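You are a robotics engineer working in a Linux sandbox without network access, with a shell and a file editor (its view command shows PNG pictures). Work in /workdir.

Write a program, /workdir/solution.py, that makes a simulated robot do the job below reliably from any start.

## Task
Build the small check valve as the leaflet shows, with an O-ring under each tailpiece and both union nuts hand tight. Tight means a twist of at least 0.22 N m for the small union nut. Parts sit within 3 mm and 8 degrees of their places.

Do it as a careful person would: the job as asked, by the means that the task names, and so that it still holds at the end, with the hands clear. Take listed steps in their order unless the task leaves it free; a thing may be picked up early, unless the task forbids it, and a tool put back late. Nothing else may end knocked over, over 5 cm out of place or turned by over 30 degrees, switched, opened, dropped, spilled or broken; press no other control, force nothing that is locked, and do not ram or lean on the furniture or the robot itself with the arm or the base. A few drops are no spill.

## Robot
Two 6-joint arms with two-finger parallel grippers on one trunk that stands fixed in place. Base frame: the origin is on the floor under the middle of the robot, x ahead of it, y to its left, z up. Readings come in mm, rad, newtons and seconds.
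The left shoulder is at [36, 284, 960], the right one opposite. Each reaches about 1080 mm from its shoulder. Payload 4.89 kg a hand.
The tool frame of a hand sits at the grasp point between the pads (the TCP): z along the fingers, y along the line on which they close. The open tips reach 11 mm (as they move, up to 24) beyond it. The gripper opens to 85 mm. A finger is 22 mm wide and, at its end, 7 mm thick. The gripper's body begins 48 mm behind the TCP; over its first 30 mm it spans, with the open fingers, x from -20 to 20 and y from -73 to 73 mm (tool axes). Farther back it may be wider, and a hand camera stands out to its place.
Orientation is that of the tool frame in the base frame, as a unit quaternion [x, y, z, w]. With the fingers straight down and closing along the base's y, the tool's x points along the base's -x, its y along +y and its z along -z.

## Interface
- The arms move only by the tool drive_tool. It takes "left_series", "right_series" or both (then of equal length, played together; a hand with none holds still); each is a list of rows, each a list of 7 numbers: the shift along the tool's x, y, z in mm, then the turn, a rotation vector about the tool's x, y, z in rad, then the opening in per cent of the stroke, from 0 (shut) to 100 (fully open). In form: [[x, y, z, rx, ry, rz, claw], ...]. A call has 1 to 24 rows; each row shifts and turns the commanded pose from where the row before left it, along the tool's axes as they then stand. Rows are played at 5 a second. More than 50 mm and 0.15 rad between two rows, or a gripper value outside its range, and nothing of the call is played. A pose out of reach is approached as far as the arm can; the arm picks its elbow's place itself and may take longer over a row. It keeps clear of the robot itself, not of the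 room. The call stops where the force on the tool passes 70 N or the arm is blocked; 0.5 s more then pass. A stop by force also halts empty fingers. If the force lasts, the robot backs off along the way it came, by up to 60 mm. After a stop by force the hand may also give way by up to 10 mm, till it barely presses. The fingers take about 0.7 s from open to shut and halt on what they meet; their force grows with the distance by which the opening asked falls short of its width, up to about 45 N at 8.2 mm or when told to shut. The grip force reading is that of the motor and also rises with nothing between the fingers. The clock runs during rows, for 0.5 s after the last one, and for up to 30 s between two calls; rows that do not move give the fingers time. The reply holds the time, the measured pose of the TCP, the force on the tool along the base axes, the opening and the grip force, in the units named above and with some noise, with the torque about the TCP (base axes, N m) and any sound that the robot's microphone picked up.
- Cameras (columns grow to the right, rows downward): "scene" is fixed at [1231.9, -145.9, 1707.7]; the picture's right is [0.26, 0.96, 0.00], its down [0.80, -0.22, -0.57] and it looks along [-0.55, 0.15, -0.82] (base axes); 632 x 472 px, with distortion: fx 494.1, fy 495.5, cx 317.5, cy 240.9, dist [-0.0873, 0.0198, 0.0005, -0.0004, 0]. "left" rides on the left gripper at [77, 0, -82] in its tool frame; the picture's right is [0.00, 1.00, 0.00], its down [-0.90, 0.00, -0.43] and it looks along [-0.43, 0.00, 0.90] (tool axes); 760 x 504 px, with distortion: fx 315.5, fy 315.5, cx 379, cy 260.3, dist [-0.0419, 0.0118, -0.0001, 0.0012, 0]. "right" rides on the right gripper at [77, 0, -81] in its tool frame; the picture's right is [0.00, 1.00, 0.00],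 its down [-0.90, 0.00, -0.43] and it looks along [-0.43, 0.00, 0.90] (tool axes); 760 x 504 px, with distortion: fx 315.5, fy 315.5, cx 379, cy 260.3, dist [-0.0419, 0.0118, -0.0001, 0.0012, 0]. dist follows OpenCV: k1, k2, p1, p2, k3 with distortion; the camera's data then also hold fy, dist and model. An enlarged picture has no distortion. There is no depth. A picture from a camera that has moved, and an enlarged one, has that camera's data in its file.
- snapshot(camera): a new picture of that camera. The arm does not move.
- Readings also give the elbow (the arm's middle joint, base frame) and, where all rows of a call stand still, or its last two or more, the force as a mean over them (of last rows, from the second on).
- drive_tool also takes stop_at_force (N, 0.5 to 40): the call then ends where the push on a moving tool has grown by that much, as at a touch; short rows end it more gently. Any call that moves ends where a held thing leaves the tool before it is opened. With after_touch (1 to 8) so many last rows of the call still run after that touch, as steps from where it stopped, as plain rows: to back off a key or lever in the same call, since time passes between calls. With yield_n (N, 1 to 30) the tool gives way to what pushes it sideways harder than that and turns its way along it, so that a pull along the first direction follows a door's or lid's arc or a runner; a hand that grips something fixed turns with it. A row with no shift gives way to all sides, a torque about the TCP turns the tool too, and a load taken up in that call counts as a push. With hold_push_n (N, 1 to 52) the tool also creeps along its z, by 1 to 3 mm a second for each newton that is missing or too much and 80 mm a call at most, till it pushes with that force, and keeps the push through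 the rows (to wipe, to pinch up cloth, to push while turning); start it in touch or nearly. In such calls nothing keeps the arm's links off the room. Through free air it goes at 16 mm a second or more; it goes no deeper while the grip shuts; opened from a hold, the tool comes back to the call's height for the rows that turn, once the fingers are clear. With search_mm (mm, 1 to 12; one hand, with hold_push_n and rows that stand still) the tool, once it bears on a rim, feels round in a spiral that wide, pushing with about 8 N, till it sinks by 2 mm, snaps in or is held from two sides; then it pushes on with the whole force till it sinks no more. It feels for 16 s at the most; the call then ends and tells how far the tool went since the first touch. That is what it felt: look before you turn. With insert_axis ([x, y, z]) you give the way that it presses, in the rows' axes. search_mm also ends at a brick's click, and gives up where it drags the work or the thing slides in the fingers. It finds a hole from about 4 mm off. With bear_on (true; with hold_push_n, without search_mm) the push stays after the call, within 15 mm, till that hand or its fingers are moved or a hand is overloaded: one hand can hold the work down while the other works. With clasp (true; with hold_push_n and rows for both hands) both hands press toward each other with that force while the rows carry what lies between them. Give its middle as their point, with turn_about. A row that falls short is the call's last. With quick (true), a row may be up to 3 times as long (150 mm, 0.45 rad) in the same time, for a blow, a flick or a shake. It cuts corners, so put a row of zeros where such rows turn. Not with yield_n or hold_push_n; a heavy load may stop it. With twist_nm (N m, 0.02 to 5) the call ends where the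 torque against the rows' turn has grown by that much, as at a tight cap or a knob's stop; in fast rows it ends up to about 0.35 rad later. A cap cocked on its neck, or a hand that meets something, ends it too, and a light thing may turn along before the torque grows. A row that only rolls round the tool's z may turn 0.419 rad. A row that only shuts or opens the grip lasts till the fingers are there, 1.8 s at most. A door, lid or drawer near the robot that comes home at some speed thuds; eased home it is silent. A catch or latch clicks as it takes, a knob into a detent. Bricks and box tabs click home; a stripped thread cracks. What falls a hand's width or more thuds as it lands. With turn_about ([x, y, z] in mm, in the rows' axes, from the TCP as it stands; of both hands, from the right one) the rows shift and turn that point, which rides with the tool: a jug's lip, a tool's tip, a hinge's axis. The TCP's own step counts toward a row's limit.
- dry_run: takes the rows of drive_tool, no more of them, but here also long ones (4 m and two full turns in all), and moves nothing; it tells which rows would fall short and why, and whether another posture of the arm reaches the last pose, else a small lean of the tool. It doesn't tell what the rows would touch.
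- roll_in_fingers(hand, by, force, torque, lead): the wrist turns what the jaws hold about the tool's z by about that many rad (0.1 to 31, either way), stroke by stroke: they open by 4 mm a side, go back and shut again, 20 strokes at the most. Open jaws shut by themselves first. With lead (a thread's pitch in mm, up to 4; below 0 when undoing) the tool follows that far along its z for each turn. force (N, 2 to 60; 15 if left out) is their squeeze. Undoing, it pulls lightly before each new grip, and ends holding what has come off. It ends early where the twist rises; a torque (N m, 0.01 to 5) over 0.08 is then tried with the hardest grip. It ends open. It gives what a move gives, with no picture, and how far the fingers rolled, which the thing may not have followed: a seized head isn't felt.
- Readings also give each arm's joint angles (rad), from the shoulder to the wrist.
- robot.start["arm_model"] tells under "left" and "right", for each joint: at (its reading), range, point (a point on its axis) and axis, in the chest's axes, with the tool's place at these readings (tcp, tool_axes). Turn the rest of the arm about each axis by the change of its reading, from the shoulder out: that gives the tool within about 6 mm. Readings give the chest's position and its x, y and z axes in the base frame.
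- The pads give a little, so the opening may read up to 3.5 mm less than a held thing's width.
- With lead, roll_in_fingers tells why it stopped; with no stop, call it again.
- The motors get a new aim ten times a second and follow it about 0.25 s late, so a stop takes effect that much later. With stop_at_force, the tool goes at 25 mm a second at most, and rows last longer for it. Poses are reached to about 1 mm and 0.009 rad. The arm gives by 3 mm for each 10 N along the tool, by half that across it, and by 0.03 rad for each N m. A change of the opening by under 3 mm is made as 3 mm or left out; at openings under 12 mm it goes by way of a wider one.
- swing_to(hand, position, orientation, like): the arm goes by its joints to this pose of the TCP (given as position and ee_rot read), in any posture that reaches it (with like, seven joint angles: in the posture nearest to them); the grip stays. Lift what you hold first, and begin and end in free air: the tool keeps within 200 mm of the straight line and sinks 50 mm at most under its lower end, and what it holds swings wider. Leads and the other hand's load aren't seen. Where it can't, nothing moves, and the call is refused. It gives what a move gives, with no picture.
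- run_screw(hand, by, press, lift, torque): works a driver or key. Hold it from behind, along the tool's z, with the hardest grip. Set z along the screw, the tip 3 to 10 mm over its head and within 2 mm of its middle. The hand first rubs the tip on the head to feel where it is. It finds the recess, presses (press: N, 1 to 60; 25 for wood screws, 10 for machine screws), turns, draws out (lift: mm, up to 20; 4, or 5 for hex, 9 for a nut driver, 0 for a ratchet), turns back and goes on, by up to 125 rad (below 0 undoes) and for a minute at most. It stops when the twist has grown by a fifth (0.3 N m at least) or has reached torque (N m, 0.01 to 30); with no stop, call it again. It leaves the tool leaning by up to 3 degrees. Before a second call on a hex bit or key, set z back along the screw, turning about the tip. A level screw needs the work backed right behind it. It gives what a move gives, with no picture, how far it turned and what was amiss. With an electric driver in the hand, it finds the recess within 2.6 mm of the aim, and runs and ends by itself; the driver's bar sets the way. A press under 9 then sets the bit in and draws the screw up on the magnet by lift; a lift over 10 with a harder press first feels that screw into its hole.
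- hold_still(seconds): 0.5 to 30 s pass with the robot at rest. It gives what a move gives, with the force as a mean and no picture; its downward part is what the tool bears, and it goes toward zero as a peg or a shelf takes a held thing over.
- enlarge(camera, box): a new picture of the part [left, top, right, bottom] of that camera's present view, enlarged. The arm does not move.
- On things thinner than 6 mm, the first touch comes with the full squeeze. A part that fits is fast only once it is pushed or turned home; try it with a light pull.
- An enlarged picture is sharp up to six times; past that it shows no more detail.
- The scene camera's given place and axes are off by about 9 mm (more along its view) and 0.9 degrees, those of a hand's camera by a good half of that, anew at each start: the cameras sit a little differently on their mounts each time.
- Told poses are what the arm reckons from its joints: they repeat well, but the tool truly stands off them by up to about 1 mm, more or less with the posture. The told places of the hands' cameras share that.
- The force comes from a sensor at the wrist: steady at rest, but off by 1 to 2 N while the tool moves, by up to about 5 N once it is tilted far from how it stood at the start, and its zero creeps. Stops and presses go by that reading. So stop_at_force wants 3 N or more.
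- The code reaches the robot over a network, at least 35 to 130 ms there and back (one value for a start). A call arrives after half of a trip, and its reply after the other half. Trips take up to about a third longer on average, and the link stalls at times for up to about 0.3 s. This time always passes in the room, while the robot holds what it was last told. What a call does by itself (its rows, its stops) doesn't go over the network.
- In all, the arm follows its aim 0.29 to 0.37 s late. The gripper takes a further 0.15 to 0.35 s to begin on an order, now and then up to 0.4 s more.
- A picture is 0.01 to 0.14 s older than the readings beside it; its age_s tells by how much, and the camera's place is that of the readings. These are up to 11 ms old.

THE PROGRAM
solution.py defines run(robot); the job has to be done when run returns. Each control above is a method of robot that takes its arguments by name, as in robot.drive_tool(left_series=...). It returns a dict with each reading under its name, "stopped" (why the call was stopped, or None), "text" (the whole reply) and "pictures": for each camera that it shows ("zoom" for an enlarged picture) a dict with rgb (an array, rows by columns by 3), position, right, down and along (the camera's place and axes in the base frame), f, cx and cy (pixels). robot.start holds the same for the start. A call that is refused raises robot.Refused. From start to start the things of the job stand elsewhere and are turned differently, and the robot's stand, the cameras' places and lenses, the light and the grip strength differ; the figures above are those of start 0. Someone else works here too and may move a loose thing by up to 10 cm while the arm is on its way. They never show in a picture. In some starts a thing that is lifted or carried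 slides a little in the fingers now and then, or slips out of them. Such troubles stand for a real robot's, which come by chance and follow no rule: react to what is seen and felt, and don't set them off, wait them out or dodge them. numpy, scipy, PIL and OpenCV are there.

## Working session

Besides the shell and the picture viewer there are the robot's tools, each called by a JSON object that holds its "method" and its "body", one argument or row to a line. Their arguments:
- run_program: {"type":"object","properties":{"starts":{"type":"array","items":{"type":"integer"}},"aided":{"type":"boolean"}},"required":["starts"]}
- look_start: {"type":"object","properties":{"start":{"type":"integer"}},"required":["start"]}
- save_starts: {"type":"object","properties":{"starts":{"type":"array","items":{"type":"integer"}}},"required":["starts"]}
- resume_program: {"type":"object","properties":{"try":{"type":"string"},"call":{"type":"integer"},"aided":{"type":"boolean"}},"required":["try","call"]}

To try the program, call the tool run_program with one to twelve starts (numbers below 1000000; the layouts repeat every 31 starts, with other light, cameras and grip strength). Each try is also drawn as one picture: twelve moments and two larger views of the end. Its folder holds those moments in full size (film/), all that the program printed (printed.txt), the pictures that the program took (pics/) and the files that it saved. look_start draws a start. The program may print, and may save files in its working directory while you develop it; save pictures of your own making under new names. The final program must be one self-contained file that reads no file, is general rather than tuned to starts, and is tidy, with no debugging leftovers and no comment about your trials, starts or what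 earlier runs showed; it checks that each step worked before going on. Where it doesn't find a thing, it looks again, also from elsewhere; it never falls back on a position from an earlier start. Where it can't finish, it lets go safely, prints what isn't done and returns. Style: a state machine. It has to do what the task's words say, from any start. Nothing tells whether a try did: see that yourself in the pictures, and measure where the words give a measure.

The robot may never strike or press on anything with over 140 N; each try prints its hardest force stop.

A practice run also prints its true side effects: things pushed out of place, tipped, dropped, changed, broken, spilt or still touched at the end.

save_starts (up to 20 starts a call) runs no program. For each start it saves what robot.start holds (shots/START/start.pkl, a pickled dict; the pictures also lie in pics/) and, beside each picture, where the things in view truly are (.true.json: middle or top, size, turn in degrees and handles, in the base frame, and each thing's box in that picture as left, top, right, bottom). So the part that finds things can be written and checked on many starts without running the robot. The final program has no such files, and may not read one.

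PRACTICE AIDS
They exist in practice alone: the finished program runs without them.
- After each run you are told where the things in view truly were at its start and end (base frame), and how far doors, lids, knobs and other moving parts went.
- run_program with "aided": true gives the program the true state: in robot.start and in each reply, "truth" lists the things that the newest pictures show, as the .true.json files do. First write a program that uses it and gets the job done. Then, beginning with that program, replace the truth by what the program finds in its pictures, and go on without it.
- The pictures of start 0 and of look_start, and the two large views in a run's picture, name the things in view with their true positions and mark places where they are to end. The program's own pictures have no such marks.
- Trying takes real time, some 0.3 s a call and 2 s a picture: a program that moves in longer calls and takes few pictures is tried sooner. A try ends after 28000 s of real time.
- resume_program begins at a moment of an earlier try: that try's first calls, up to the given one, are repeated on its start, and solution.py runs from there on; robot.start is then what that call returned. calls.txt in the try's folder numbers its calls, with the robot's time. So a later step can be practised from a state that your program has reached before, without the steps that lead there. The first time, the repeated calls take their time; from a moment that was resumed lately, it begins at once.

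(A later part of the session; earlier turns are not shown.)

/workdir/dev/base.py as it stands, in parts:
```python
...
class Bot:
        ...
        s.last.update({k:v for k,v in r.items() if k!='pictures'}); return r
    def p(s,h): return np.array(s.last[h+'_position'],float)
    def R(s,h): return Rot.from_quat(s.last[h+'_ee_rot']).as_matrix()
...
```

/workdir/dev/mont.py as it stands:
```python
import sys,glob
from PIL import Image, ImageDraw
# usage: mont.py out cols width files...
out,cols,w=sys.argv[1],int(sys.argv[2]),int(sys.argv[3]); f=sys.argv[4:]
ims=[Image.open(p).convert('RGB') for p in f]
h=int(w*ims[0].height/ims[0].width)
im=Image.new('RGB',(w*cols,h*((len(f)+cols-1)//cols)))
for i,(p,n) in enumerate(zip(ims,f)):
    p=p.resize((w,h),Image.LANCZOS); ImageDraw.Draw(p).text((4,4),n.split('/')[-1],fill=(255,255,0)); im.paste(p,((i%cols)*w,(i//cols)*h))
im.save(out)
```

{"method": "run_program", "body": {
  "starts": [0],
  "aided": true
}}

```text
start 0: the program ran to its end; ended at 35 s after 30 calls; force stops 0; side effects: none; picture: runs/007_start0/film.png
truly, at the start (base frame, mm): clear valve body middle [707.0, 201.0, 785.0], turned 179.0 degrees; grey ball cage middle [867.0, 45.0, 795.0], turned 73.0 degrees; orange check ball middle [568.0, 25.0, 781.0], turned -104.0 degrees; thick seat seal middle [795.0, -60.0, 781.0], turned 0.0 degrees; small tailpiece middle [591.0, -102.0, 783.0], turned -156.0 degrees; small tailpiece middle [499.0, -114.0, 781.0], turned 12.0 degrees; white seat carrier middle [561.0, 102.0, 778.0], turned 173.0 degrees; thin o-ring middle [465.0, 35.0, 780.0], turned 0.0 degrees; small union nut middle [856.0, -48.0, 782.0], turned -6.0 degrees; thin o-ring middle [465.0, -50.0, 780.0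], turned 0.0 degrees; small union nut middle [967.0, -110.0, 779.0], turned 156.0 degrees; clear check valve middle [550.0, 224.0, 791.0], turned 66.0 degrees; inlet union nut middle [495.0, 248.0, 791.0], turned -114.0 degrees; inlet tailpiece middle [478.0, 256.0, 791.0], turned 66.0 degrees; outlet union nut middle [606.0, 199.0, 791.0], turned 66.0 degrees; outlet tailpiece middle [623.0, 191.0, 791.0], turned -114.0 degrees
truly, at the end (base frame, mm): clear valve body middle [707.0, 201.0, 785.0], turned 179.0 degrees; grey ball cage middle [867.0, 45.0, 795.0], turned 73.0 degrees; orange check ball middle [568.0, 25.0, 781.0], turned -104.0 degrees; thick seat seal middle [795.0, -60.0, 781.0], turned 0.0 degrees; small tailpiece middle [591.0, -102.0, 783.0], turned -156.0 degrees; small tailpiece middle [499.0, -114.0, 781.0], turned 12.0 degrees; white seat carrier middle [561.0, 102.0, 778.0], turned 173.0 degrees; thin o-ring middle [465.0, 35.0, 780.0], turned 0.0 degrees; small union nut middle [856.0, -48.0, 782.0], turned -6.0 degrees; thin o-ring middle [465.0, -50.0, 780.0], turned 0.0 degrees; small union nut middle [967.0, -110.0, 779.0], turned 156.0 degrees; plywood valve board middle [700.0, -10.0, 769.0], turned 0.0 degrees; outlet tailpiece middle [623.0, 191.0, 791.0], turned -114.0 degrees; outlet union nut middle [606.0, 199.0, 791.0], turned 66.0 degrees; clear check valve middle [550.0, 224.0, 791.0], turned 66.0 degrees; blue parts tray middle [925.0, 165.0, 770.0], turned 2.0 degrees
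truly, parts that move: desk sign back leaf turns from -20 (shut) to 0 (open) degrees: 0 at the start, 0 to 0 on the way, 0 at the end
```

```bash
cd /workdir; python3 dev/mont.py /tmp/a.png 3 640 $(ls runs/007_start0/pics/*.png | grep -v /000_ | head -9)
```

```text
(no output)
```

View /tmp/a.png

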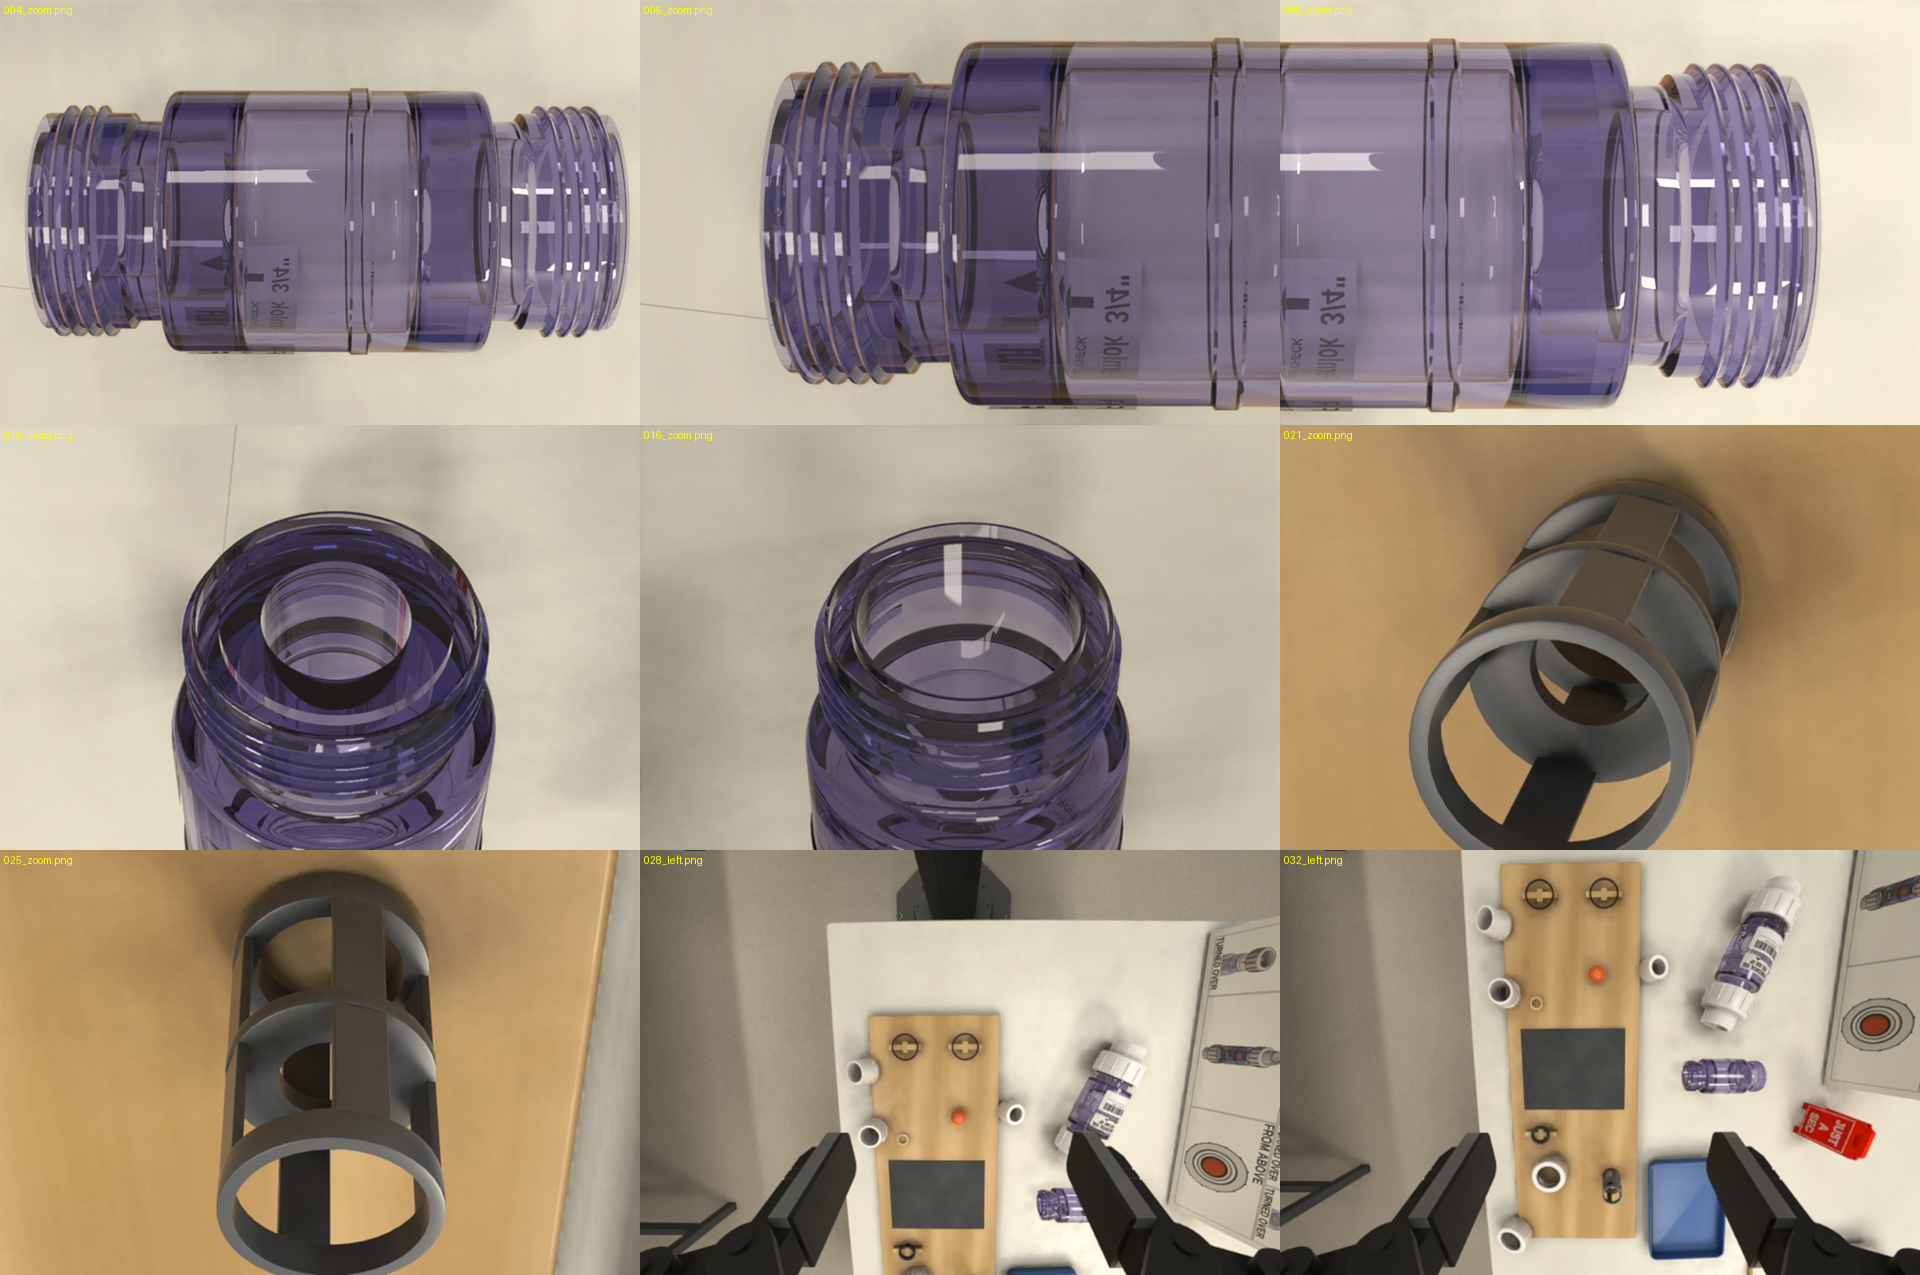

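```bash
cd /workdir && cat > dev/fit0.py <<'EOF'
import numpy as np, cv2, json, pickle
from scipy.spatial.transform import Rotation as Rot
from scipy.optimize import least_squares
from scipy.ndimage import map_coordinates, gaussian_filter1d
from PIL import Image
np.set_printoptions(precision=3, suppress=True, linewidth=170)
def V(*a): return np.array(a,float)
def unit(v): v=np.asarray(v,float); return v/np.linalg.norm(v,axis=-1,keepdims=True)
def rv(v): return Rot.from_rotvec(v).as_matrix()
def loadpic(path):
    d=json.load(open(path.replace('.png','.json'))); d['rgb']=np.array(Image.open(path).convert('RGB')); return d
class View:
    def __init__(s,pic,fix=np.zeros(6)):
        s.rgb=pic['rgb']; s.f=V(pic['f'],pic.get('fy',pic['f'])); s.c=V(pic['cx'],pic['cy']); s.dist=np.array(pic.get('dist',[0]*5),float)
        s.R0=Rot.from_matrix(np.column_stack([pic['right'],pic['down'],pic['along']])).as_matrix(); s.p0=np.array(pic['position'],float); s.setfix(fix)
        s.img=cv2.GaussianBlur(s.rgb.astype(np.float32),(0,0),.8)
    def setfix(s,fix): s.R=s.R0@rv(fix[3:]); s.p=s.p0+s.R0@fix[:3]
    def proj(s,X):
        q=(np.asarray(X,float)-s.p)@s.R; x=q[...,0]/q[...,2]; y=q[...,1]/q[...,2]
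        k1,k2,p1,p2,k3=s.dist; r=x*x+y*y; g=1+r*(k1+r*(k2+r*k3))
        return np.stack([x*g+2*p1*x*y+p2*(r+2*x*x),y*g+p1*(r+2*y*y)+2*p2*x*y],-1)*s.f+s.c
    def ray(s,uv):
        K=np.array([[s.f[0],0,s.c[0]],[0,s.f[1],s.c[1]],[0,0,1]]); uv=np.asarray(uv,float)
        n=cv2.undistortPoints(uv.reshape(-1,1,2),K,s.dist).reshape(-1,2)
        return unit(np.c_[n,np.ones(len(n))]@s.R.T).reshape(uv.shape[:-1]+(3,))
    def onz(s,uv,z):
        d=s.ray(uv); return s.p+d*((z-s.p[2])/d[...,2])[...,None]
    def sample(s,uv):
        uv=uv.astype(np.float32); sh=uv.shape[:-1]
        uv=uv.reshape(-1,sh[-1],2)
        return cv2.remap(s.img,uv[...,0],uv[...,1],cv2.INTER_CUBIC,borderMode=cv2.BORDER_REPLICATE).reshape(sh+(3,))
def basis(a):
    a=unit(a); x=unit(np.cross([0,1,0] if abs(a[1])<.9 else [1,0,0],a)); return np.column_stack([x,np.cross(a,x),a])
def torus_sil(view,c,a,R,rho,n=90):
    B=basis(a); ph=np.arange(n)*2*np.pi/n
    e=np.c_[np.cos(ph),np.sin(ph),0*ph]@B.T; t=np.cross(a,e); P=c+R*e
    v=unit(view.p-P); m=unit(np.cross(t,v))
    return np.r_[P+rho*m,P-rho*m],np.r_[t,t]
def find_edges(view,P,T,rng):
    u=view.proj(P); t=unit(view.proj(P+.05*T)-u); n=np.c_[-t[:,1],t[:,0]]
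    s=np.arange(-rng-1,rng+1.01,.5)
    prof=sum(view.sample(u[:,None]+s[None,:,None]*n[:,None]+k*t[:,None]) for k in(-1.5,0,1.5))/3
    g=np.linalg.norm(np.gradient(prof,axis=1),axis=2)*2
    gw=g*np.exp(-.5*(s/rng)**2); i=np.clip(gw.argmax(1),1,len(s)-2); r=np.arange(len(u))
    a,b,c=g[r,i-1],g[r,i],g[r,i+1]; d=s[i]+.5*np.clip(.5*(a-c)/np.minimum(a-2*b+c,-1e-6),-1,1)
    return u+d[:,None]*n,n,b
EOF
cat > dev/cal0.py <<'EOF'
exec(open('/workdir/dev/fit0.py').read())
L=pickle.load(open('/workdir/runs/006_start10/log.pkl','rb'))
vs=[View(l[3]) for l in L if l[0]=='ring']
Z=V(0,0,1)
# initial: dark ring centre per picture
obs=[]
for v in vs:
    g=v.img.max(2); m=(g<0.45*np.median(g)).astype('uint8'); n,lab,st,cen=cv2.connectedComponentsWithStats(m)
    k=1+np.argmax(st[1:,2]*st[1:,3]*(st[1:,4]<.4*st[1:,2]*st[1:,3])); ctr=V(st[k,0]+st[k,2]/2,st[k,1]+st[k,3]/2)
    c=v.onz(ctr,780.3); R,rho=17.9,1.3
    for rng in (12,6,3,2):
        P,T=torus_sil(v,c,Z,R,rho); e,n,w=find_edges(v,P,T,rng)
        f=lambda x:((v.proj(torus_sil(v,x[:3],Z,R,x[3])[0])-e)*n).sum(1)
        s=least_squares(f,np.r_[c,rho],loss='cauchy',f_scale=.5); c,rho=s.x[:3],s.x[3]
    print(c,rho,np.median(abs(s.fun)),np.linalg.norm(v.p-c)); obs.append((e,n))
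def F(x):
    out=[]
    for v,(e,n) in zip(vs,obs):
        v.setfix(x[:6]); out.append(((v.proj(torus_sil(v,x[6:9],Z,x[9],x[10])[0])-e)*n).sum(1))
    return np.concatenate(out)
for sel in (9,):
    s=least_squares(F,np.r_[np.zeros(6),515,-50,780,17.9,1.3],loss='cauchy',f_scale=2,x_scale=[1]*3+[.01]*3+[1]*5); print(s.x,np.degrees(s.x[3:6]),np.median(abs(s.fun)))
    x=s.x
    for v,(e,n) in zip(vs,obs):
        q=least_squares(lambda c:((v.proj(torus_sil(v,c,Z,x[9],x[10])[0])-e)*n).sum(1),x[6:9],loss='cauchy',f_scale=.5); print(q.x-x[6:9])
np.save('/tmp/fix10r.npy',x[:6])
EOF
python3 dev/cal0.py
```

```text
[521.527 -50.517 786.234] 1.2812198608691145 0.3262692100407981 223.4395233642817
[520.331 -46.261 786.246] 1.2790594643686173 0.3348521524455479 224.02551978993577
[517.152 -44.381 786.339] 1.2731605806835573 0.27975953546055 224.4591022703401
[512.63  -44.758 786.26 ] 1.2755593853084854 0.31065907883379545 223.85153142786433
[510.415 -48.529 786.289] 1.281583002226292 0.31704253904069035 224.05055366279538
[519.043 -43.796 784.669] 1.2823078630159443 0.11861585884297307 231.12527299509853
[535.189 -43.909 771.733] 1.0470149404057005 0.6885693846670133 280.61322432284805
[520.507 -46.318 779.313] 1.5901408867600346 1.306191387880744 254.40912539121555
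[516.011 -38.06  781.371] 1.5241972767589729 1.057313802184374 244.84150698152928
[ -1.747   5.999 -25.286   0.042  -0.021   0.051 515.904 -49.827 773.728  20.693   1.511] [ 2.409 -1.229  2.902] 1.7735262006432488
[0.04  0.081 0.305]
[-0.191  0.11   0.102]
[ 0.257 -0.141 -0.079]
[-0.291  0.387  0.272]
[ 0.078 -0.217  0.297]
[-1.493 -0.408  0.539]
[ 43.392  -1.193 -25.515]
[  6.302   6.278 -14.892]
[ 0.267  0.256 -0.59 ]
```

```bash
cd /workdir && python3 - <<'EOF'
s=open('dev/cal0.py').read()
s=s.replace("""    c=v.onz(ctr,780.3); R,rho=17.9,1.3
""","""    c=v.onz(ctr,780.3); R,rho=17.9,1.3
    dark=cv2.GaussianBlur(-np.log(g+5),(0,0),4); best=None
    ph=np.arange(60)*np.pi/30; circ=np.c_[np.cos(ph),np.sin(ph),0*ph]*R
    for dz in (780,783,786,789):
        G=np.stack(np.meshgrid(np.arange(503,528,.7),np.arange(-62,-37,.7),[dz]),-1).reshape(-1,3)
        u=v.proj(G[:,None]+circ).astype(np.float32); sc=cv2.remap(dark,u[...,0],u[...,1],cv2.INTER_LINEAR,borderValue=-6).mean(1)
        if best is None or sc.max()>best[0]: best=(sc.max(),G[sc.argmax()])
    c=best[1]
""").replace("(12,6,3,2)","(6,4,3,2)")
open('dev/cal0.py','w').write(s)
EOF
python3 dev/cal0.py
```

```text
[521.526 -50.514 786.241] 1.2812249354776972 0.31266573315484575 223.43236029129773
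[520.332 -46.261 786.244] 1.2787908174411138 0.33637048631623334 224.0277017332043
[517.152 -44.38  786.341] 1.273083534986099 0.2922808483307416 224.45758670460677
[512.629 -44.76  786.264] 1.2756298565506023 0.30833419189497596 223.84693090338993
[510.415 -48.529 786.288] 1.281636031597748 0.3228920407187316 224.05160128500876
[519.043 -43.796 784.67 ] 1.2822869903397198 0.11949202913477797 231.12489200844084
[512.778 -44.203 786.564] 1.264395854916996 0.7694741783846657 253.7738169446541
[516.804 -47.631 788.856] 1.263723670756869 0.6409482651457725 244.75556848659923
[516.518 -42.099 782.99 ] 1.2738202724370435 0.18558026009724546 245.4167511298267
[ -6.672  -1.92    0.935   0.006   0.003   0.02  515.876 -49.82  780.929  18.158   1.294] [0.322 0.188 1.126] 0.9136187618942361
[-0.027 -0.041  0.071]
[-0.212  0.191  0.095]
[ 0.203 -0.183  0.119]
[-0.157  0.226  0.098]
[ 0.1   -0.191  0.154]
[ 0.093  0.167 -0.459]
[ 0.168 -0.074 -0.06 ]
[-0.009 -0.068  0.133]
[-0.363 -0.045  0.049]
```

```bash
cd /workdir && cat >> dev/fit0.py <<'EOF'
class Shape:
    """solid of revolution; outlines: lists of (r,z[,fillet]) counter-clockwise"""
    def __init__(s,*outlines):
        pts=[];n0=[];n1=[];s.segs=[];polys=[]
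        for o in outlines:
            o=[tuple(p)+(0,)*(3-len(p)) for p in o]; q=[]
            for i,(r,z,f) in enumerate(o):
                p=V(r,z)
                if f==0: q.append(p); continue
                a=unit(V(*o[i-1][:2])-p); b=unit(V(*o[(i+1)%len(o)][:2])-p)
                for t in np.linspace(0,np.pi/2,7): q.append(p+f*.999*(a*(1-np.sin(t))+b*(1-np.cos(t))))
            q=np.array(q); d=np.roll(q,-1,0)-q; n=unit(np.c_[d[:,1],-d[:,0]])
            pts.append(q); n1.append(n); n0.append(np.roll(n,1,0)); polys.append(q)
            s.segs+=[(q[i],d[i],n[i]) for i in range(len(q)) if np.hypot(*d[i])>2.5]
        s.q,s.n0,s.n1=map(np.concatenate,(pts,n0,n1))
        s.lo=s.q[:,1].min()-1; s.size=np.hypot(2*s.q[:,0].max(),np.ptp(s.q[:,1]))
        m=np.zeros((int((np.ptp(s.q[:,1])+2)*10),int(s.q[:,0].max()*10)+10),'uint8')
        cv2.fillPoly(m,[np.round((p-[0,s.lo])*160).astype('int32') for p in polys],1,shift=4); s.mask=cv2.erode(m,np.ones((5,5)))>0
    def edges(s,C,n=48):
        ph=(np.arange(n)+.5)*2*np.pi/n; e=np.c_[np.cos(ph),np.sin(ph)]
        vr=(e@C[:2])[None]-s.q[:,:1]; vz=(C[2]-s.q[:,1:])
        a=s.n0[:,:1]*vr+s.n0[:,1:]*vz; b=s.n1[:,:1]*vr+s.n1[:,1:]*vz
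        sharp=((s.n0*s.n1).sum(1)<.75)[:,None]
        i,j=np.nonzero(((a*b<0)|(sharp&(a>0)&(b>0)))&(s.q[:,:1]>.1))
        k=[i]; w=[0.*i]; f=[ph[j]]; T=[np.c_[-e[j,1],e[j,0],0*j]]; rz=[s.q[i]]
        cr,c0=np.hypot(*C[:2]),np.arctan2(C[1],C[0])
        for q,d,nn in s.segs:
            if abs(nn[0])<.1: continue
            c=(q[0]-nn[1]/nn[0]*(C[2]-q[1]))/max(cr,1e-6)
            if abs(c)>=1: continue
            m=int(np.hypot(*d)/2); t=(np.arange(m)+.5)/m
            for g in(c0+np.arccos(c),c0-np.arccos(c)):
                rz.append(q+t[:,None]*d); f.append(g+0*t); T.append(np.tile(unit([d[0]*np.cos(g),d[0]*np.sin(g),d[1]]),(m,1))); k.append(-1+0*t.astype(int))
        rz,f,T,k=map(np.concatenate,(rz,f,T,k)); P=np.c_[rz[:,0]*np.cos(f),rz[:,0]*np.sin(f),rz[:,1]]
        X=P[:,None]+unit(C-P)[:,None]*np.arange(.6,s.size,.6)[None,:,None]
        iz=np.clip(((X[...,2]-s.lo)*10+.5).astype(int),0,s.mask.shape[0]-1); ir=np.minimum((np.hypot(X[...,0],X[...,1])*10+.5).astype(int),s.mask.shape[1]-1)
        ok=~s.mask[iz,ir].any(1)
        return P[ok],T[ok],k[ok]
def fit(shape,views,c,a,ranges=(3,1.5,.8,.4,.3),free=5):
    for rg in ranges:
        B=basis(a); obs=[]
        for v in views:
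            P,T,k=shape.edges((v.p-c)@B); ppm=v.f[0]/np.linalg.norm(v.p-c)
            e,n,w=find_edges(v,c+P@B.T,T@B.T,max(2,rg*ppm)); obs.append((v,P,e,n,np.minimum(w/6,1),ppm,k))
        def F(x):
            x=np.r_[x,np.zeros(5-len(x))]; Bx=B@rv([x[3]/20,x[4]/20,0])
            return np.concatenate([w*((v.proj(c+x[:3]+P@Bx.T)-e)*n).sum(1)/ppm for v,P,e,n,w,ppm,k in obs]+[x*.02])
        s=least_squares(F,np.zeros(free),loss='cauchy',f_scale=rg*.2); x=np.r_[s.x,np.zeros(5-free)]
        c=c+x[:3]; a=(B@rv([x[3]/20,x[4]/20,0]))[:,2]
    return c,a,np.median(abs(s.fun))
def draw(shape,v,c,a,scale=1):
    B=basis(a); P,T,k=shape.edges((v.p-c)@B,90); im=cv2.resize((255*(v.rgb/255.)**.75).astype('uint8'),None,fx=scale,fy=scale,interpolation=cv2.INTER_CUBIC)
    for u in (v.proj(c+P@B.T)+.5)*scale-.5: cv2.circle(im,tuple(np.round(u*16).astype(int)),14,(0,255,0),-1,cv2.LINE_AA,4)
    return im
def tile(ims,cols,w,path='/tmp/a.png'):
    h=int(w*ims[0].shape[0]/ims[0].shape[1]); out=np.zeros((h*((len(ims)+cols-1)//cols),w*cols,3),'uint8')
    for i,m in enumerate(ims): out[i//cols*h:(i//cols+1)*h,i%cols*w:(i%cols+1)*w]=cv2.resize(m,(w,h),interpolation=cv2.INTER_AREA)
    Image.fromarray(out).save(path)
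def fit_dims(make,dims,views,c,a,rounds=5,rg=.8):
    dims=np.array(dims,float)
    for it in range(rounds):
        c,a,res=fit(make(*dims),views,c,a,(2,1,.6) if it==0 else (rg,))
        B=basis(a); sh=make(*dims); obs=[]
        dq=[(make(*(dims+.01*np.eye(len(dims))[i])).q-sh.q)/.01 for i in range(len(dims))]; dq=np.array(dq)
        for v in views:
            P,T,k=sh.edges((v.p-c)@B,90); P,T,k=P[k>=0],T[k>=0],k[k>=0]; ppm=v.f[0]/np.linalg.norm(v.p-c)
            e,n,w=find_edges(v,c+P@B.T,T@B.T,max(2,rg*ppm)); obs.append((v,P,e,n,np.minimum(w/6,1),ppm,k))
        def F(x):
            Bx=B@rv([x[3]/20,x[4]/20,0]); d=np.tensordot(x[5:],dq,1); out=[]
            for v,P,e,n,w,ppm,k in obs:
                Q=P+np.c_[unit(P[:,:2])*d[k,:1],d[k,1]]; out.append(w*((v.proj(c+x[:3]+Q@Bx.T)-e)*n).sum(1)/ppm)
            return np.concatenate(out+[x*.03])
        s=least_squares(F,np.zeros(5+len(dims)),loss='cauchy',f_scale=.15); x=s.x
        c=c+x[:3]; a=(B@rv([x[3]/20,x[4]/20,0]))[:,2]; dims=dims+x[5:]; rg=max(.35,rg*.7)
    return dims,c,a,np.median(abs(s.fun))
EOF
cat > dev/meas1.py <<'EOF'
exec(open('/workdir/dev/fit0.py').read())
fix=np.load('/tmp/fix10r.npy'); D='/workdir/runs/005_start10/pics/%03d_zoom.png'
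Z=V(0,0,1); ims=[]
def go(name,make,dims,nums,c,a=Z):
    vs=[View(loadpic(D%n),fix) for n in nums]
    d,c,a,res=fit_dims(make,dims,vs,V(*c),unit(a)); print(name,d,c,a,res)
    for v in vs: ims.append(draw(make(*d),v,c,a))
go('tail',lambda rf,hf,ro,h,ri,zi,rb:Shape([(rb,0),(rf,0),(rf,hf),(ro,hf),(ro,h),(ri,h),(ri,zi),(rb,zi)]),[20,4,16.7,27,13.4,8,10.7],[22,25],[589.8,51,770.5])
go('carrier',lambda ro,h,ri:Shape([(ri,0),(ro,0),(ro,h),(ri,h)]),[15.5,27,10.7],[27,29],[655.8,72,770.5])
go('nut',lambda ro,h,ri,zi,f:Shape([(21,0),(ro,0),(ro,h,f),(ri,h),(ri,zi),(21,zi)]),[24.7,24,17.5,20.5,2.5],[37,39],[818.8,24,771.5],[.05,0,1])
go('seal',lambda ro,h,ri,f:Shape([(ri,0,f),(ro,0,f),(ro,h,f),(ri,h,f)]),[14,5,9.3,1.5],[18,20],[845.8,-60,779.5])
go('cage',lambda ro,h,r0,z0,r1,z1,z2,r3,z3:Shape([(r0,0),(ro,0),(ro,z0),(r0,z0)],[(r1,z1),(ro,z1),(ro,z2),(r1,z2)],[(r3,z3),(ro,z3),(ro,h),(r3,h)]),[14,50,11,5,7,23.5,26.5,12,45],[8,11],[845.5,137,774.5],[0,-1,0])
tile(ims,4,480)
EOF
python3 dev/meas1.py
```

```text
tail [20.219  5.145 17.016 27.336 14.01  -4.882 11.218] [590.073  51.408 770.326] [-0.005 -0.006  1.   ] 0.038900944634472495
carrier [15.267 25.97  10.607] [656.247  71.898 771.427] [-0.009  0.001  1.   ] 0.06472473856111065
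nut [25.442 23.373 17.777 18.55   3.273] [819.003  24.388 772.668] [ 0.025 -0.019  1.   ] 0.12324702097626476
seal [13.953  4.792  9.5    0.885] [845.542 -59.973 780.237] [-0.003 -0.005  1.   ] 0.06281461071115349
cage [13.887 50.248 12.097  4.914  7.051 23.185 26.151 13.894 44.333] [847.285 138.157 774.195] [-0.023 -1.    -0.005] 0.060123980046442316
```

View /tmp/a.png

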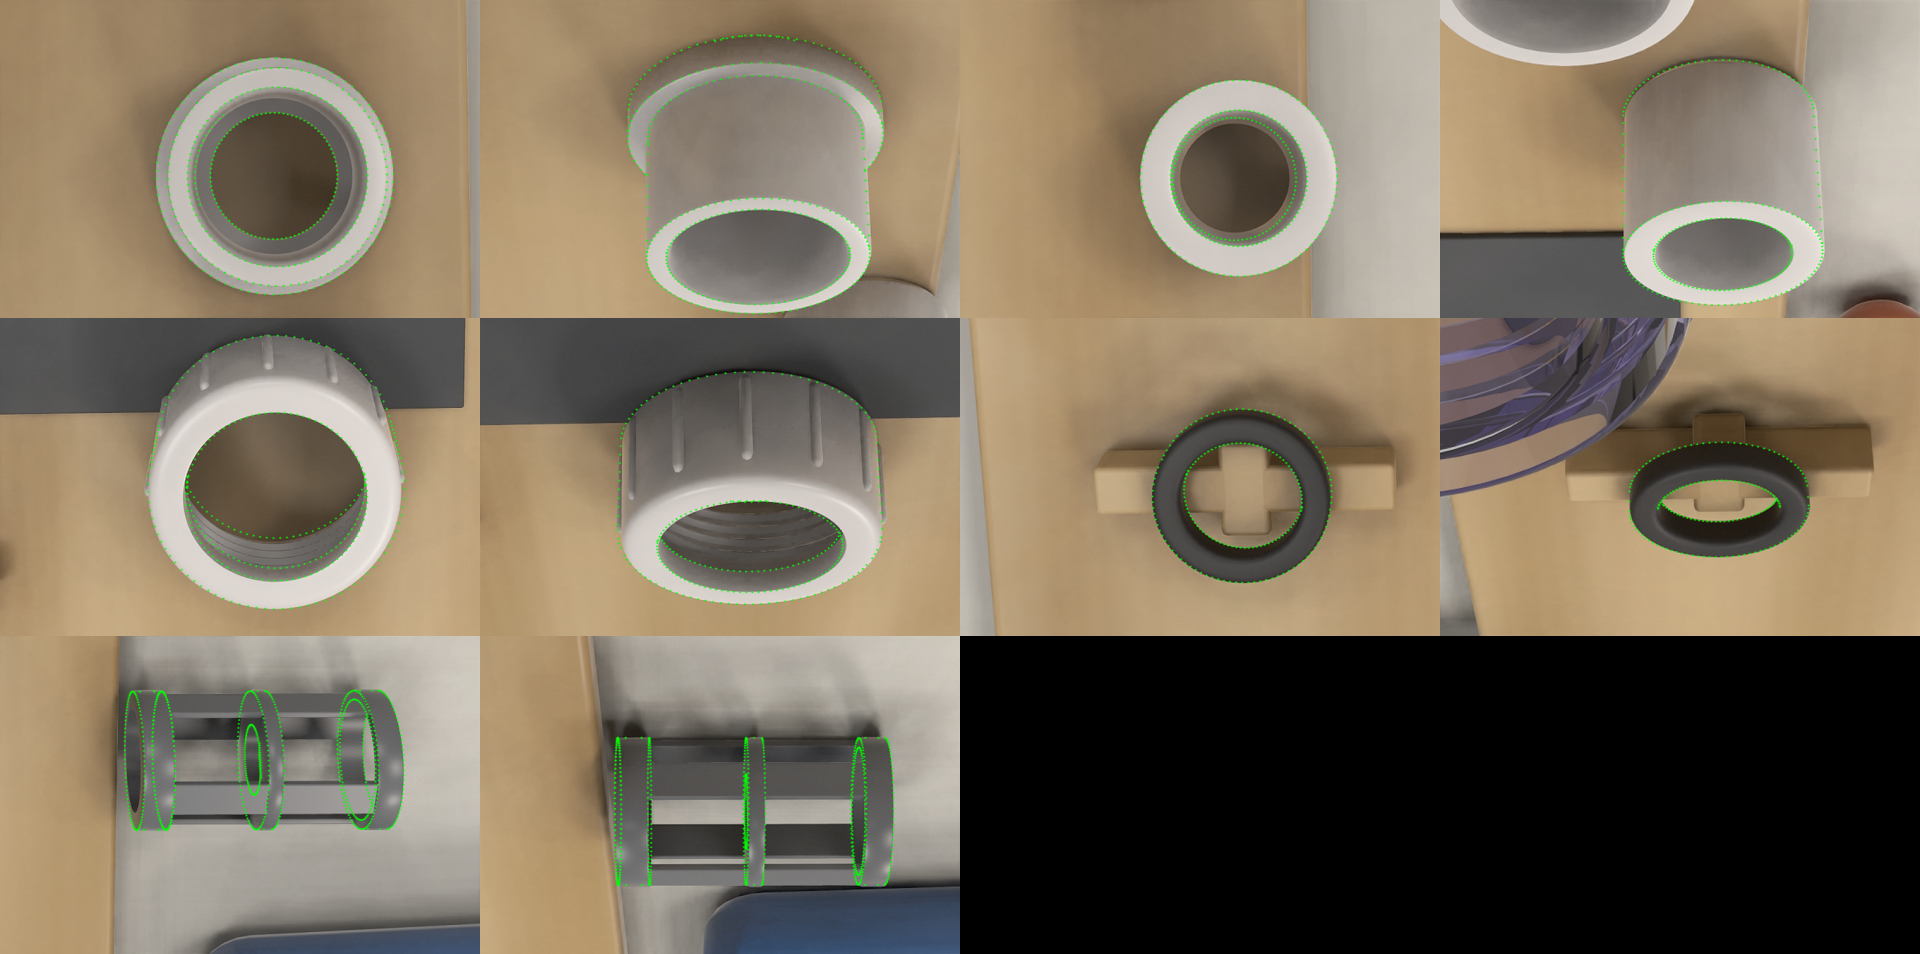

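```bash
cd /workdir && cat > dev/p1_geom.py <<'EOF'
import itertools
from dataclasses import dataclass, field

import cv2
import numpy as np
from scipy.optimize import least_squares
from scipy.spatial.transform import Rotation

# ---------------------------------------------------------------- geometry (mm, rad)

UP = np.array([0.0, 0.0, 1.0])
DEG = np.pi / 180


def vec(*values):
    return np.array(values, float)


def norm(v):
    return np.linalg.norm(v, axis=-1)


def unit(v):
    v = np.asarray(v, float)
    return v / np.maximum(norm(v), 1e-12)[..., None]


def heading(angle):
    return vec(np.cos(angle), np.sin(angle), 0)


def rot(rotvec):
    return cv2.Rodrigues(np.asarray(rotvec, float))[0]


def rotvec(matrix):
    return Rotation.from_matrix(matrix).as_rotvec()


def angle_between(a, b):
    return np.arctan2(norm(np.cross(a, b)), np.dot(a, b))


def turn_onto(a, b):
    """The smallest rotation that takes direction a to direction b."""
    return rot(unit(np.cross(a, b)) * angle_between(a, b))


def axes_from(z, x=None):
    """Right-handed axes with the given z, and x as near as possible to the given x."""
    z = unit(z)
    if x is None:
        x = vec(1, 0, 0) if abs(z[0]) < 0.9 else vec(0, 1, 0)
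    x = unit(x - z * np.dot(x, z))
    return np.column_stack([x, np.cross(z, x), z])


@dataclass
class Pose:
    """A frame: its origin p and its axes R. A round part's z runs from its foot to its head."""
    p: np.ndarray
    R: np.ndarray

    @property
    def z(self):
        return self.R[:, 2]

    def __mul__(self, other):
        return Pose(self.at(other.p), self.R @ other.R)

    def at(self, local):
        return self.p + np.asarray(local, float) @ self.R.T

    def local(self, points):
        return (np.asarray(points, float) - self.p) @ self.R

    def inverse(self):
        return Pose(-self.p @ self.R, self.R.T)

    def shifted(self, by):
        return Pose(self.p + by, self.R)

    def turned(self, R, about):
        return Pose(about + R @ (self.p - about), R @ self.R)

    def toward(self, other, share):
        return Pose(self.p + share * (other.p - self.p), self.R @ rot(share * rotvec(self.R.T @ other.R)))


def on_axis(point, axis):
    return Pose(np.asarray(point, float), axes_from(axis))


class Chain:
    """Forward and inverse kinematics of one arm, from the robot's own arm model."""
    JOINTS = [0, 1, 3, 4, 5, 6]

    def __init__(self, model, chest):
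        self.q0 = np.array(model["at"])[self.JOINTS]
        self.low, self.high = np.array(model["range"])[self.JOINTS].T
        self.points = chest.at(np.array(model["point"])[self.JOINTS])
        self.axes = unit(np.array(model["axis"])[self.JOINTS] @ chest.R.T)
        self.tool = chest * Pose(np.array(model["tcp"]), Rotation.from_matrix(model["tool_axes"]).as_matrix().T)
        self.base = self.points[0]

    def forward(self, q):
        """The tool's pose, and a point on and the direction of each joint's axis."""
        R, t = np.eye(3), np.zeros(3)
        points, axes = np.empty((6, 3)), np.empty((6, 3))
        for i in range(6):
            points[i], axes[i] = R @ self.points[i] + t, R @ self.axes[i]
            R = R @ rot(self.axes[i] * (q[i] - self.q0[i]))
            t = points[i] - R @ self.points[i]
        return Pose(t, R) * self.tool, points, axes

    def solve(self, pose, q):
        """Joint angles for the pose in the posture of q, well inside the limits, or None."""
        q = np.array(q, float)
        for _ in range(40):
            tool, points, axes = self.forward(q)
            error = np.r_[(pose.p - tool.p) / 300, rotvec(pose.R @ tool.R.T)]
            if norm(error) < 1e-4:
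                q[5] = (q[5] + np.pi) % (2 * np.pi) - np.pi
                inside = np.all((q > self.low + 0.03) & (q < self.high - 0.03))
                return q if inside and q[2] > 0.2 and 0.4 < q[4] < np.pi - 0.4 else None
            J = np.c_[np.cross(axes, tool.p - points) / 300, axes].T
            step = J.T @ np.linalg.solve(J @ J.T + 1e-4 * np.eye(6), error)
            q += step * min(1, 0.6 / abs(step).max())
            q[2], q[4] = max(q[2], 0.1), np.clip(q[4], 0.2, np.pi - 0.2)
        return None

    def seed(self, pose):
        """Elbow-up joint angles from which the search for this pose converges."""
        reach = pose.p - 240 * pose.z - self.base
        swing = np.arctan2(reach[1], reach[0]) * self.axes[0, 2] - np.arcsin(134 / max(norm(reach[:2]), 140))
        return vec(swing, 0.3, 1.4, 1.7 + np.arccos(np.clip(-pose.z[2], -1, 1)), np.pi / 2, 0)

    def reach(self, pose):
        return self.solve(pose, self.seed(pose))
EOF
cat > dev/t_kin.py <<'EOF'
exec(open('/workdir/dev/p1_geom.py').read())
import pickle,time
np.set_printoptions(precision=3, suppress=True, linewidth=170)
st=pickle.load(open('/workdir/shots/10/start.pkl','rb'))
L=pickle.load(open('/workdir/runs/006_start10/log.pkl','rb'))
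ch={h:Chain(st['arm_model'][h],Pose(np.array(st['chest position']),np.array(st['chest axes']).T)) for h in('left','right')}
for l in L[11::2]:
  for h in ('right',) if l[0]!='grip' else ('left','right'):
    r=l[2]; q=np.array(r[h+'_joint angles'])[Chain.JOINTS]; T,P,A=ch[h].forward(q)
    M=Pose(np.array(r[h+'_position']),Rotation.from_quat(r[h+'_ee_rot']).as_matrix())
    t=time.time(); s=ch[h].reach(M)
    print(h,q,T.p-M.p,rotvec(T.R.T@M.R),None if s is None else s-q,'%.3f'%(time.time()-t))
    if h==l[1]:
        c=l[3]; C=Pose(np.array(c['position']),np.column_stack([c['right'],c['down'],c['along']])); X=M.inverse()*C; print('     ',X.p,X.R[:,2],X.R[:,0])
EOF
python3 dev/t_kin.py
```

```text
right [0.469 0.347 1.782 2.129 1.574 1.967] [ 0.211 -0.03   0.319] [-0.    -0.001  0.001] [0.001 0.    0.    0.    0.001 0.001] 0.002
      [ 77.122   0.49  -82.231] [-0.43  -0.     0.903] [-0.001  1.    -0.   ]
right [0.468 0.333 1.803 2.135 1.567 1.222] [ 0.01  -0.243 -0.419] [-0.     0.001 -0.   ] [ 0.    -0.    -0.001 -0.001 -0.001 -0.   ] 0.001
      [ 76.821   0.696 -81.858] [-0.433 -0.001  0.902] [-0.001  1.     0.   ]
right [0.459 0.319 1.82  2.136 1.567 0.459] [ 0.122  0.149 -0.304] [ 0. -0. -0.] [-0.    -0.001  0.    -0.     0.    -0.   ] 0.001
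      [ 75.829  -0.036 -82.098] [-0.431 -0.002  0.902] [-0.001  1.     0.001]
right [ 0.447  0.314  1.829  2.145  1.574 -0.305] [0.746 0.053 0.436] [0.001 0.001 0.   ] [ 0.001 -0.001  0.002  0.001  0.001  0.001] 0.001
      [ 76.027  -0.311 -82.429] [-0.43   0.     0.903] [-0.001  1.    -0.001]
right [ 0.438  0.319  1.822  2.143  1.573 -1.065] [ 0.274 -0.053  0.133] [ 0.    -0.001  0.002] [-0.    -0.001  0.001  0.001 -0.001  0.001] 0.001
      [ 76.733  -0.851 -82.405] [-0.429 -0.     0.903] [-0.001  1.    -0.001]
right [0.365 0.578 1.381 1.541 1.419 0.333] [-0.016 -0.311 -0.244] [-0.     0.     0.002] [ 0.     0.    -0.001 -0.001 -0.001  0.002] 0.001
      [ 76.794   0.192 -82.204] [-0.431  0.     0.902] [ 0.  1. -0.]
right [0.731 0.229 2.328 3.014 1.941 0.646] [ 0.432 -0.259  0.052] [-0.002 -0.001 -0.001] [ 0.    -0.     0.002  0.003 -0.002 -0.002] 0.001
      [ 76.106   0.453 -81.81 ] [-0.43  -0.003  0.903] [-0.002  1.     0.003]
right [0.108 0.152 2.159 2.335 1.063 0.106] [-0.202 -0.136 -0.588] [-0.    -0.003  0.001] [ 0.    -0.001  0.001  0.003  0.     0.003] 0.001
      [ 76.274   0.411 -81.897] [-0.43  -0.001  0.903] [0.001 1.    0.002]
right [0.717 0.607 1.368 1.602 1.925 0.791] [ 0.476 -0.134  0.187] [-0.     0.    -0.002] [ 0.    -0.     0.001  0.    -0.001 -0.002] 0.001
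      [ 76.706   0.064 -82.284] [-0.43  -0.002  0.903] [-0.002  1.     0.001]
left [0.332 0.173 1.81  1.983 1.571 0.332] [-0.085 -0.567 -0.225] [0. 0. 0.] [-0.001 -0.001  0.    -0.001 -0.    -0.001] 0.001
right [-0.08   0.01   2.039  1.885  0.443 -1.749] [ 0.333 -0.058 -0.243] [-0.001  0.002  0.001] [ 0.    -0.001 -0.001 -0.001  0.002  0.002] 0.001
      [ 76.537  -0.973 -81.299] [-0.43  -0.002  0.903] [-0.     1.     0.002]
left [0.33  0.173 1.808 1.981 1.571 1.904] [0.882 0.323 0.293] [-0.003  0.     0.002] [ 0.001  0.     0.    -0.003 -0.001 -0.001] 0.001
right [-0.08   0.01   2.039  1.885  0.445 -1.747] [ 0.245 -0.059 -0.575] [-0.    -0.    -0.001] [ 0.    -0.001 -0.001 -0.002 -0.    -0.001] 0.001
      [ 76.447  -0.772 -81.342] [-0.43  -0.002  0.903] [-0.001  1.     0.002]
```

```bash
cd /workdir && cat >> dev/cal0.py <<'EOF'
print('variant b')
Ct=np.column_stack([V(0,1,0),unit(V(-.903,0,-.43)),unit(V(-.43,0,.903))])
for v,l in zip(vs,[l for l in L if l[0]=='ring']):
    Rt=v.R0@Ct.T; old=v.p0; v.p0=np.array(l[2]['right_position'])+Rt@V(76.6,0,-82); print(old-v.p0, l[2]['right_position'],l[2]['chest position'], l[2]['right_force'], np.degrees(Rot.from_matrix(Rt@Rot.from_quat(l[2]['right_ee_rot']).as_matrix().T).as_rotvec()))
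s=least_squares(F,np.r_[np.zeros(6),515,-50,780,17.9,1.3],loss='cauchy',f_scale=2,x_scale=[1]*3+[.01]*3+[1]*5); print(s.x,np.degrees(s.x[3:6]),np.median(abs(s.fun)))
x=s.x
for v,(e,n) in zip(vs,obs):
    q=least_squares(lambda c:((v.proj(torus_sil(v,c,Z,x[9],x[10])[0])-e)*n).sum(1),x[6:9],loss='cauchy',f_scale=.5); print(q.x-x[6:9])
EOF
python3 dev/cal0.py | tail -20
```

```text
variant b
[0.404 0.535 0.246] [514.5, -40.4, 909.6] [0.2, 0.0, 960.0] [0.8, 0.0, 0.1] [-0.011 -0.02  -0.056]
[0.413 0.415 0.082] [507.8, -42.4, 909.9] [0.2, 0.0, 960.0] [0.9, 0.2, -0.1] [-0.124 -0.112 -0.068]
[ 0.887 -0.22   0.201] [505.0, -49.8, 910.5] [0.2, 0.0, 960.0] [0.6, 1.1, -0.5] [-0.059 -0.08  -0.075]
[0.615 0.173 0.425] [508.0, -57.3, 909.6] [0.2, 0.0, 960.0] [-0.3, 0.5, -0.1] [ 0.033  0.037 -0.04 ]
[ 0.89  -0.248  0.359] [513.8, -60.0, 909.9] [0.2, 0.0, 960.0] [0.4, -0.2, -0.7] [-0.033  0.039 -0.081]
[0.093 0.238 0.325] [549.8, -50.0, 908.5] [0.2, 0.0, 960.0] [0.5, 0.3, -1.6] [ 0.022 -0.097  0.006]
[0.532 0.093 0.176] [402.6, -50.0, 888.5] [0.2, 0.0, 960.0] [1.1, 0.9, 0.5] [-0.079 -0.032 -0.17 ]
[0.351 0.346 0.092] [489.4, -120.2, 907.2] [0.2, 0.0, 960.0] [0.0, 0.6, 1.0] [-0.084 -0.038  0.03 ]
[-0.114 -0.035  0.331] [489.1, 20.8, 906.8] [0.2, 0.0, 960.0] [0.6, -1.2, -1.8] [-0.071 -0.047 -0.107]
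[ -6.542  -2.911   6.507   0.004   0.003   0.013 515.134 -50.075 780.272  17.75    1.266] [0.217 0.161 0.727] 0.6576710426207448
[ 0.1   -0.191 -0.091]
[-0.131  0.013  0.093]
[-0.117  0.094  0.035]
[-0.005  0.025 -0.226]
[ 0.132  0.136 -0.119]
[ 0.093  0.062 -0.46 ]
[-0.27  -0.037  0.086]
[-0.21  -0.177  0.483]
[-0.098  0.034  0.242]
```

```bash
cd /workdir && cat > dev/meas2.py <<'EOF'
exec(open('/workdir/dev/fit0.py').read())
v=View(loadpic('/workdir/runs/007_start0/pics/004_zoom.png'))
c=v.img; m=((c[...,2]-c[...,1]>-6)|(c.sum(2)<430)).astype('uint8')
n,lab,st,cen=cv2.connectedComponentsWithStats(m); k=1+st[1:,4].argmax(); m=lab==k
xs=np.nonzero(m.any(0))[0]; print(xs[0],xs[-1],v.p,v.f,v.c)
d=v.p[2]-784.5
top=np.array([np.nonzero(m[:,x])[0][[0,-1]] for x in xs]); r=(top[:,1]-top[:,0]+1)/2
print('rib r',r.max()*d/v.f[0])
s=24.5/r.max()
print(' '.join('%.1f:%.1f'%((x-xs.mean())*s,rr*s) for x,rr in zip(xs[::5],r[::5])))
im=(255*(v.rgb/255.)**.75).astype('uint8')
a=np.array(Image.open('/workdir/runs/007_start0/pics/005_zoom.png'))[30:180,130:430]; b=np.array(Image.open('/workdir/runs/007_start0/pics/006_zoom.png'))[30:180,380:680]
t=np.array(Image.open('/workdir/runs/005_start10/pics/003_zoom.png'))[160:360,205:605]
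t2=np.array(Image.open('/workdir/runs/007_start0/pics/016_zoom.png'))[100:350,140:640]
tile([a,b,(255*(t/255.)**.6).astype('uint8'),(255*(t2/255.)**.6).astype('uint8')],2,800)
EOF
python3 dev/meas2.py
```

```text
30 746 [ 706.5  200.4 1024.6] [1434.9 1434.9] [379.3 256.9]
rib r 26.437939926127246
-55.5:1.0 -54.7:10.7 -54.0:14.7 -53.2:17.1 -52.4:18.4 -51.6:19.5 -50.9:19.8 -50.1:20.1 -49.3:20.4 -48.5:20.5 -47.8:20.9 -47.0:20.9 -46.2:21.2 -45.4:20.7 -44.7:20.9 -43.9:20.9 -43.1:21.1 -42.3:20.6 -41.6:20.9 -40.8:20.9 -40.0:21.0 -39.2:20.5 -38.5:20.2 -37.7:19.8 -36.9:19.8 -36.1:19.8 -35.4:19.8 -34.6:19.0 -33.8:18.4 -33.0:18.4 -32.3:18.4 -31.5:18.4 -30.7:18.4 -29.9:20.6 -29.2:22.6 -28.4:23.6 -27.6:23.9 -26.8:24.0 -26.1:24.0 -25.3:24.1 -24.5:24.2 -23.7:24.2 -22.9:24.2 -22.2:24.2 -21.4:24.3 -20.6:24.3 -19.8:24.3 -19.1:24.3 -18.3:24.3 -17.5:24.2 -16.7:24.2 -16.0:24.2 -15.2:24.3 -14.4:24.3 -13.6:24.2 -12.9:24.2 -12.1:24.2 -11.3:24.3 -10.5:24.3 -9.8:24.3 -9.0:24.3 -8.2:24.3 -7.4:24.3 -6.7:24.2 -5.9:24.1 -5.1:24.0 -4.3:24.0 -3.6:24.0 -2.8:24.0 -2.0:24.0 -1.2:24.0 -0.5:24.0 0.3:24.0 1.1:24.0 1.9:24.0 2.6:24.0 3.4:24.0 4.2:24.3 5.0:24.5 5.7:24.5 6.5:24.5 7.3:24.5 8.1:23.5 8.8:23.6 9.6:23.7 10.4:23.8 11.2:23.8 11.9:23.9 12.7:23.9 13.5:23.9 14.3:24.0 15.0:24.0 15.8:24.0 16.6:24.0 17.4:24.0 18.1:24.0 18.9:24.0 19.7:24.0 20.5:24.0 21.2:23.7 22.0:23.6 22.8:23.8 23.6:23.8 24.3:23.8 25.1:23.8 25.9:23.7 26.7:23.6 27.4:23.6 28.2:23.3 29.0:22.4 29.8:20.8 30.5:18.0 31.3:18.1 32.1:18.2 32.9:18.2 33.6:18.1 34.4:18.5 35.2:19.8 36.0:19.7 36.8:19.8 37.5:19.8 38.3:20.3 39.1:20.5 39.9:21.1 40.6:20.8 41.4:20.9 42.2:20.5 43.0:21.1 43.7:20.9 44.5:20.9 45.3:20.8 46.1:21.1 46.8:21.0 47.6:20.9 48.4:20.4 49.2:20.3 49.9:20.0 50.7:19.4 51.5:18.9 52.3:18.5 53.0:17.7 53.8:15.5 54.6:12.2 55.4:5.9
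```

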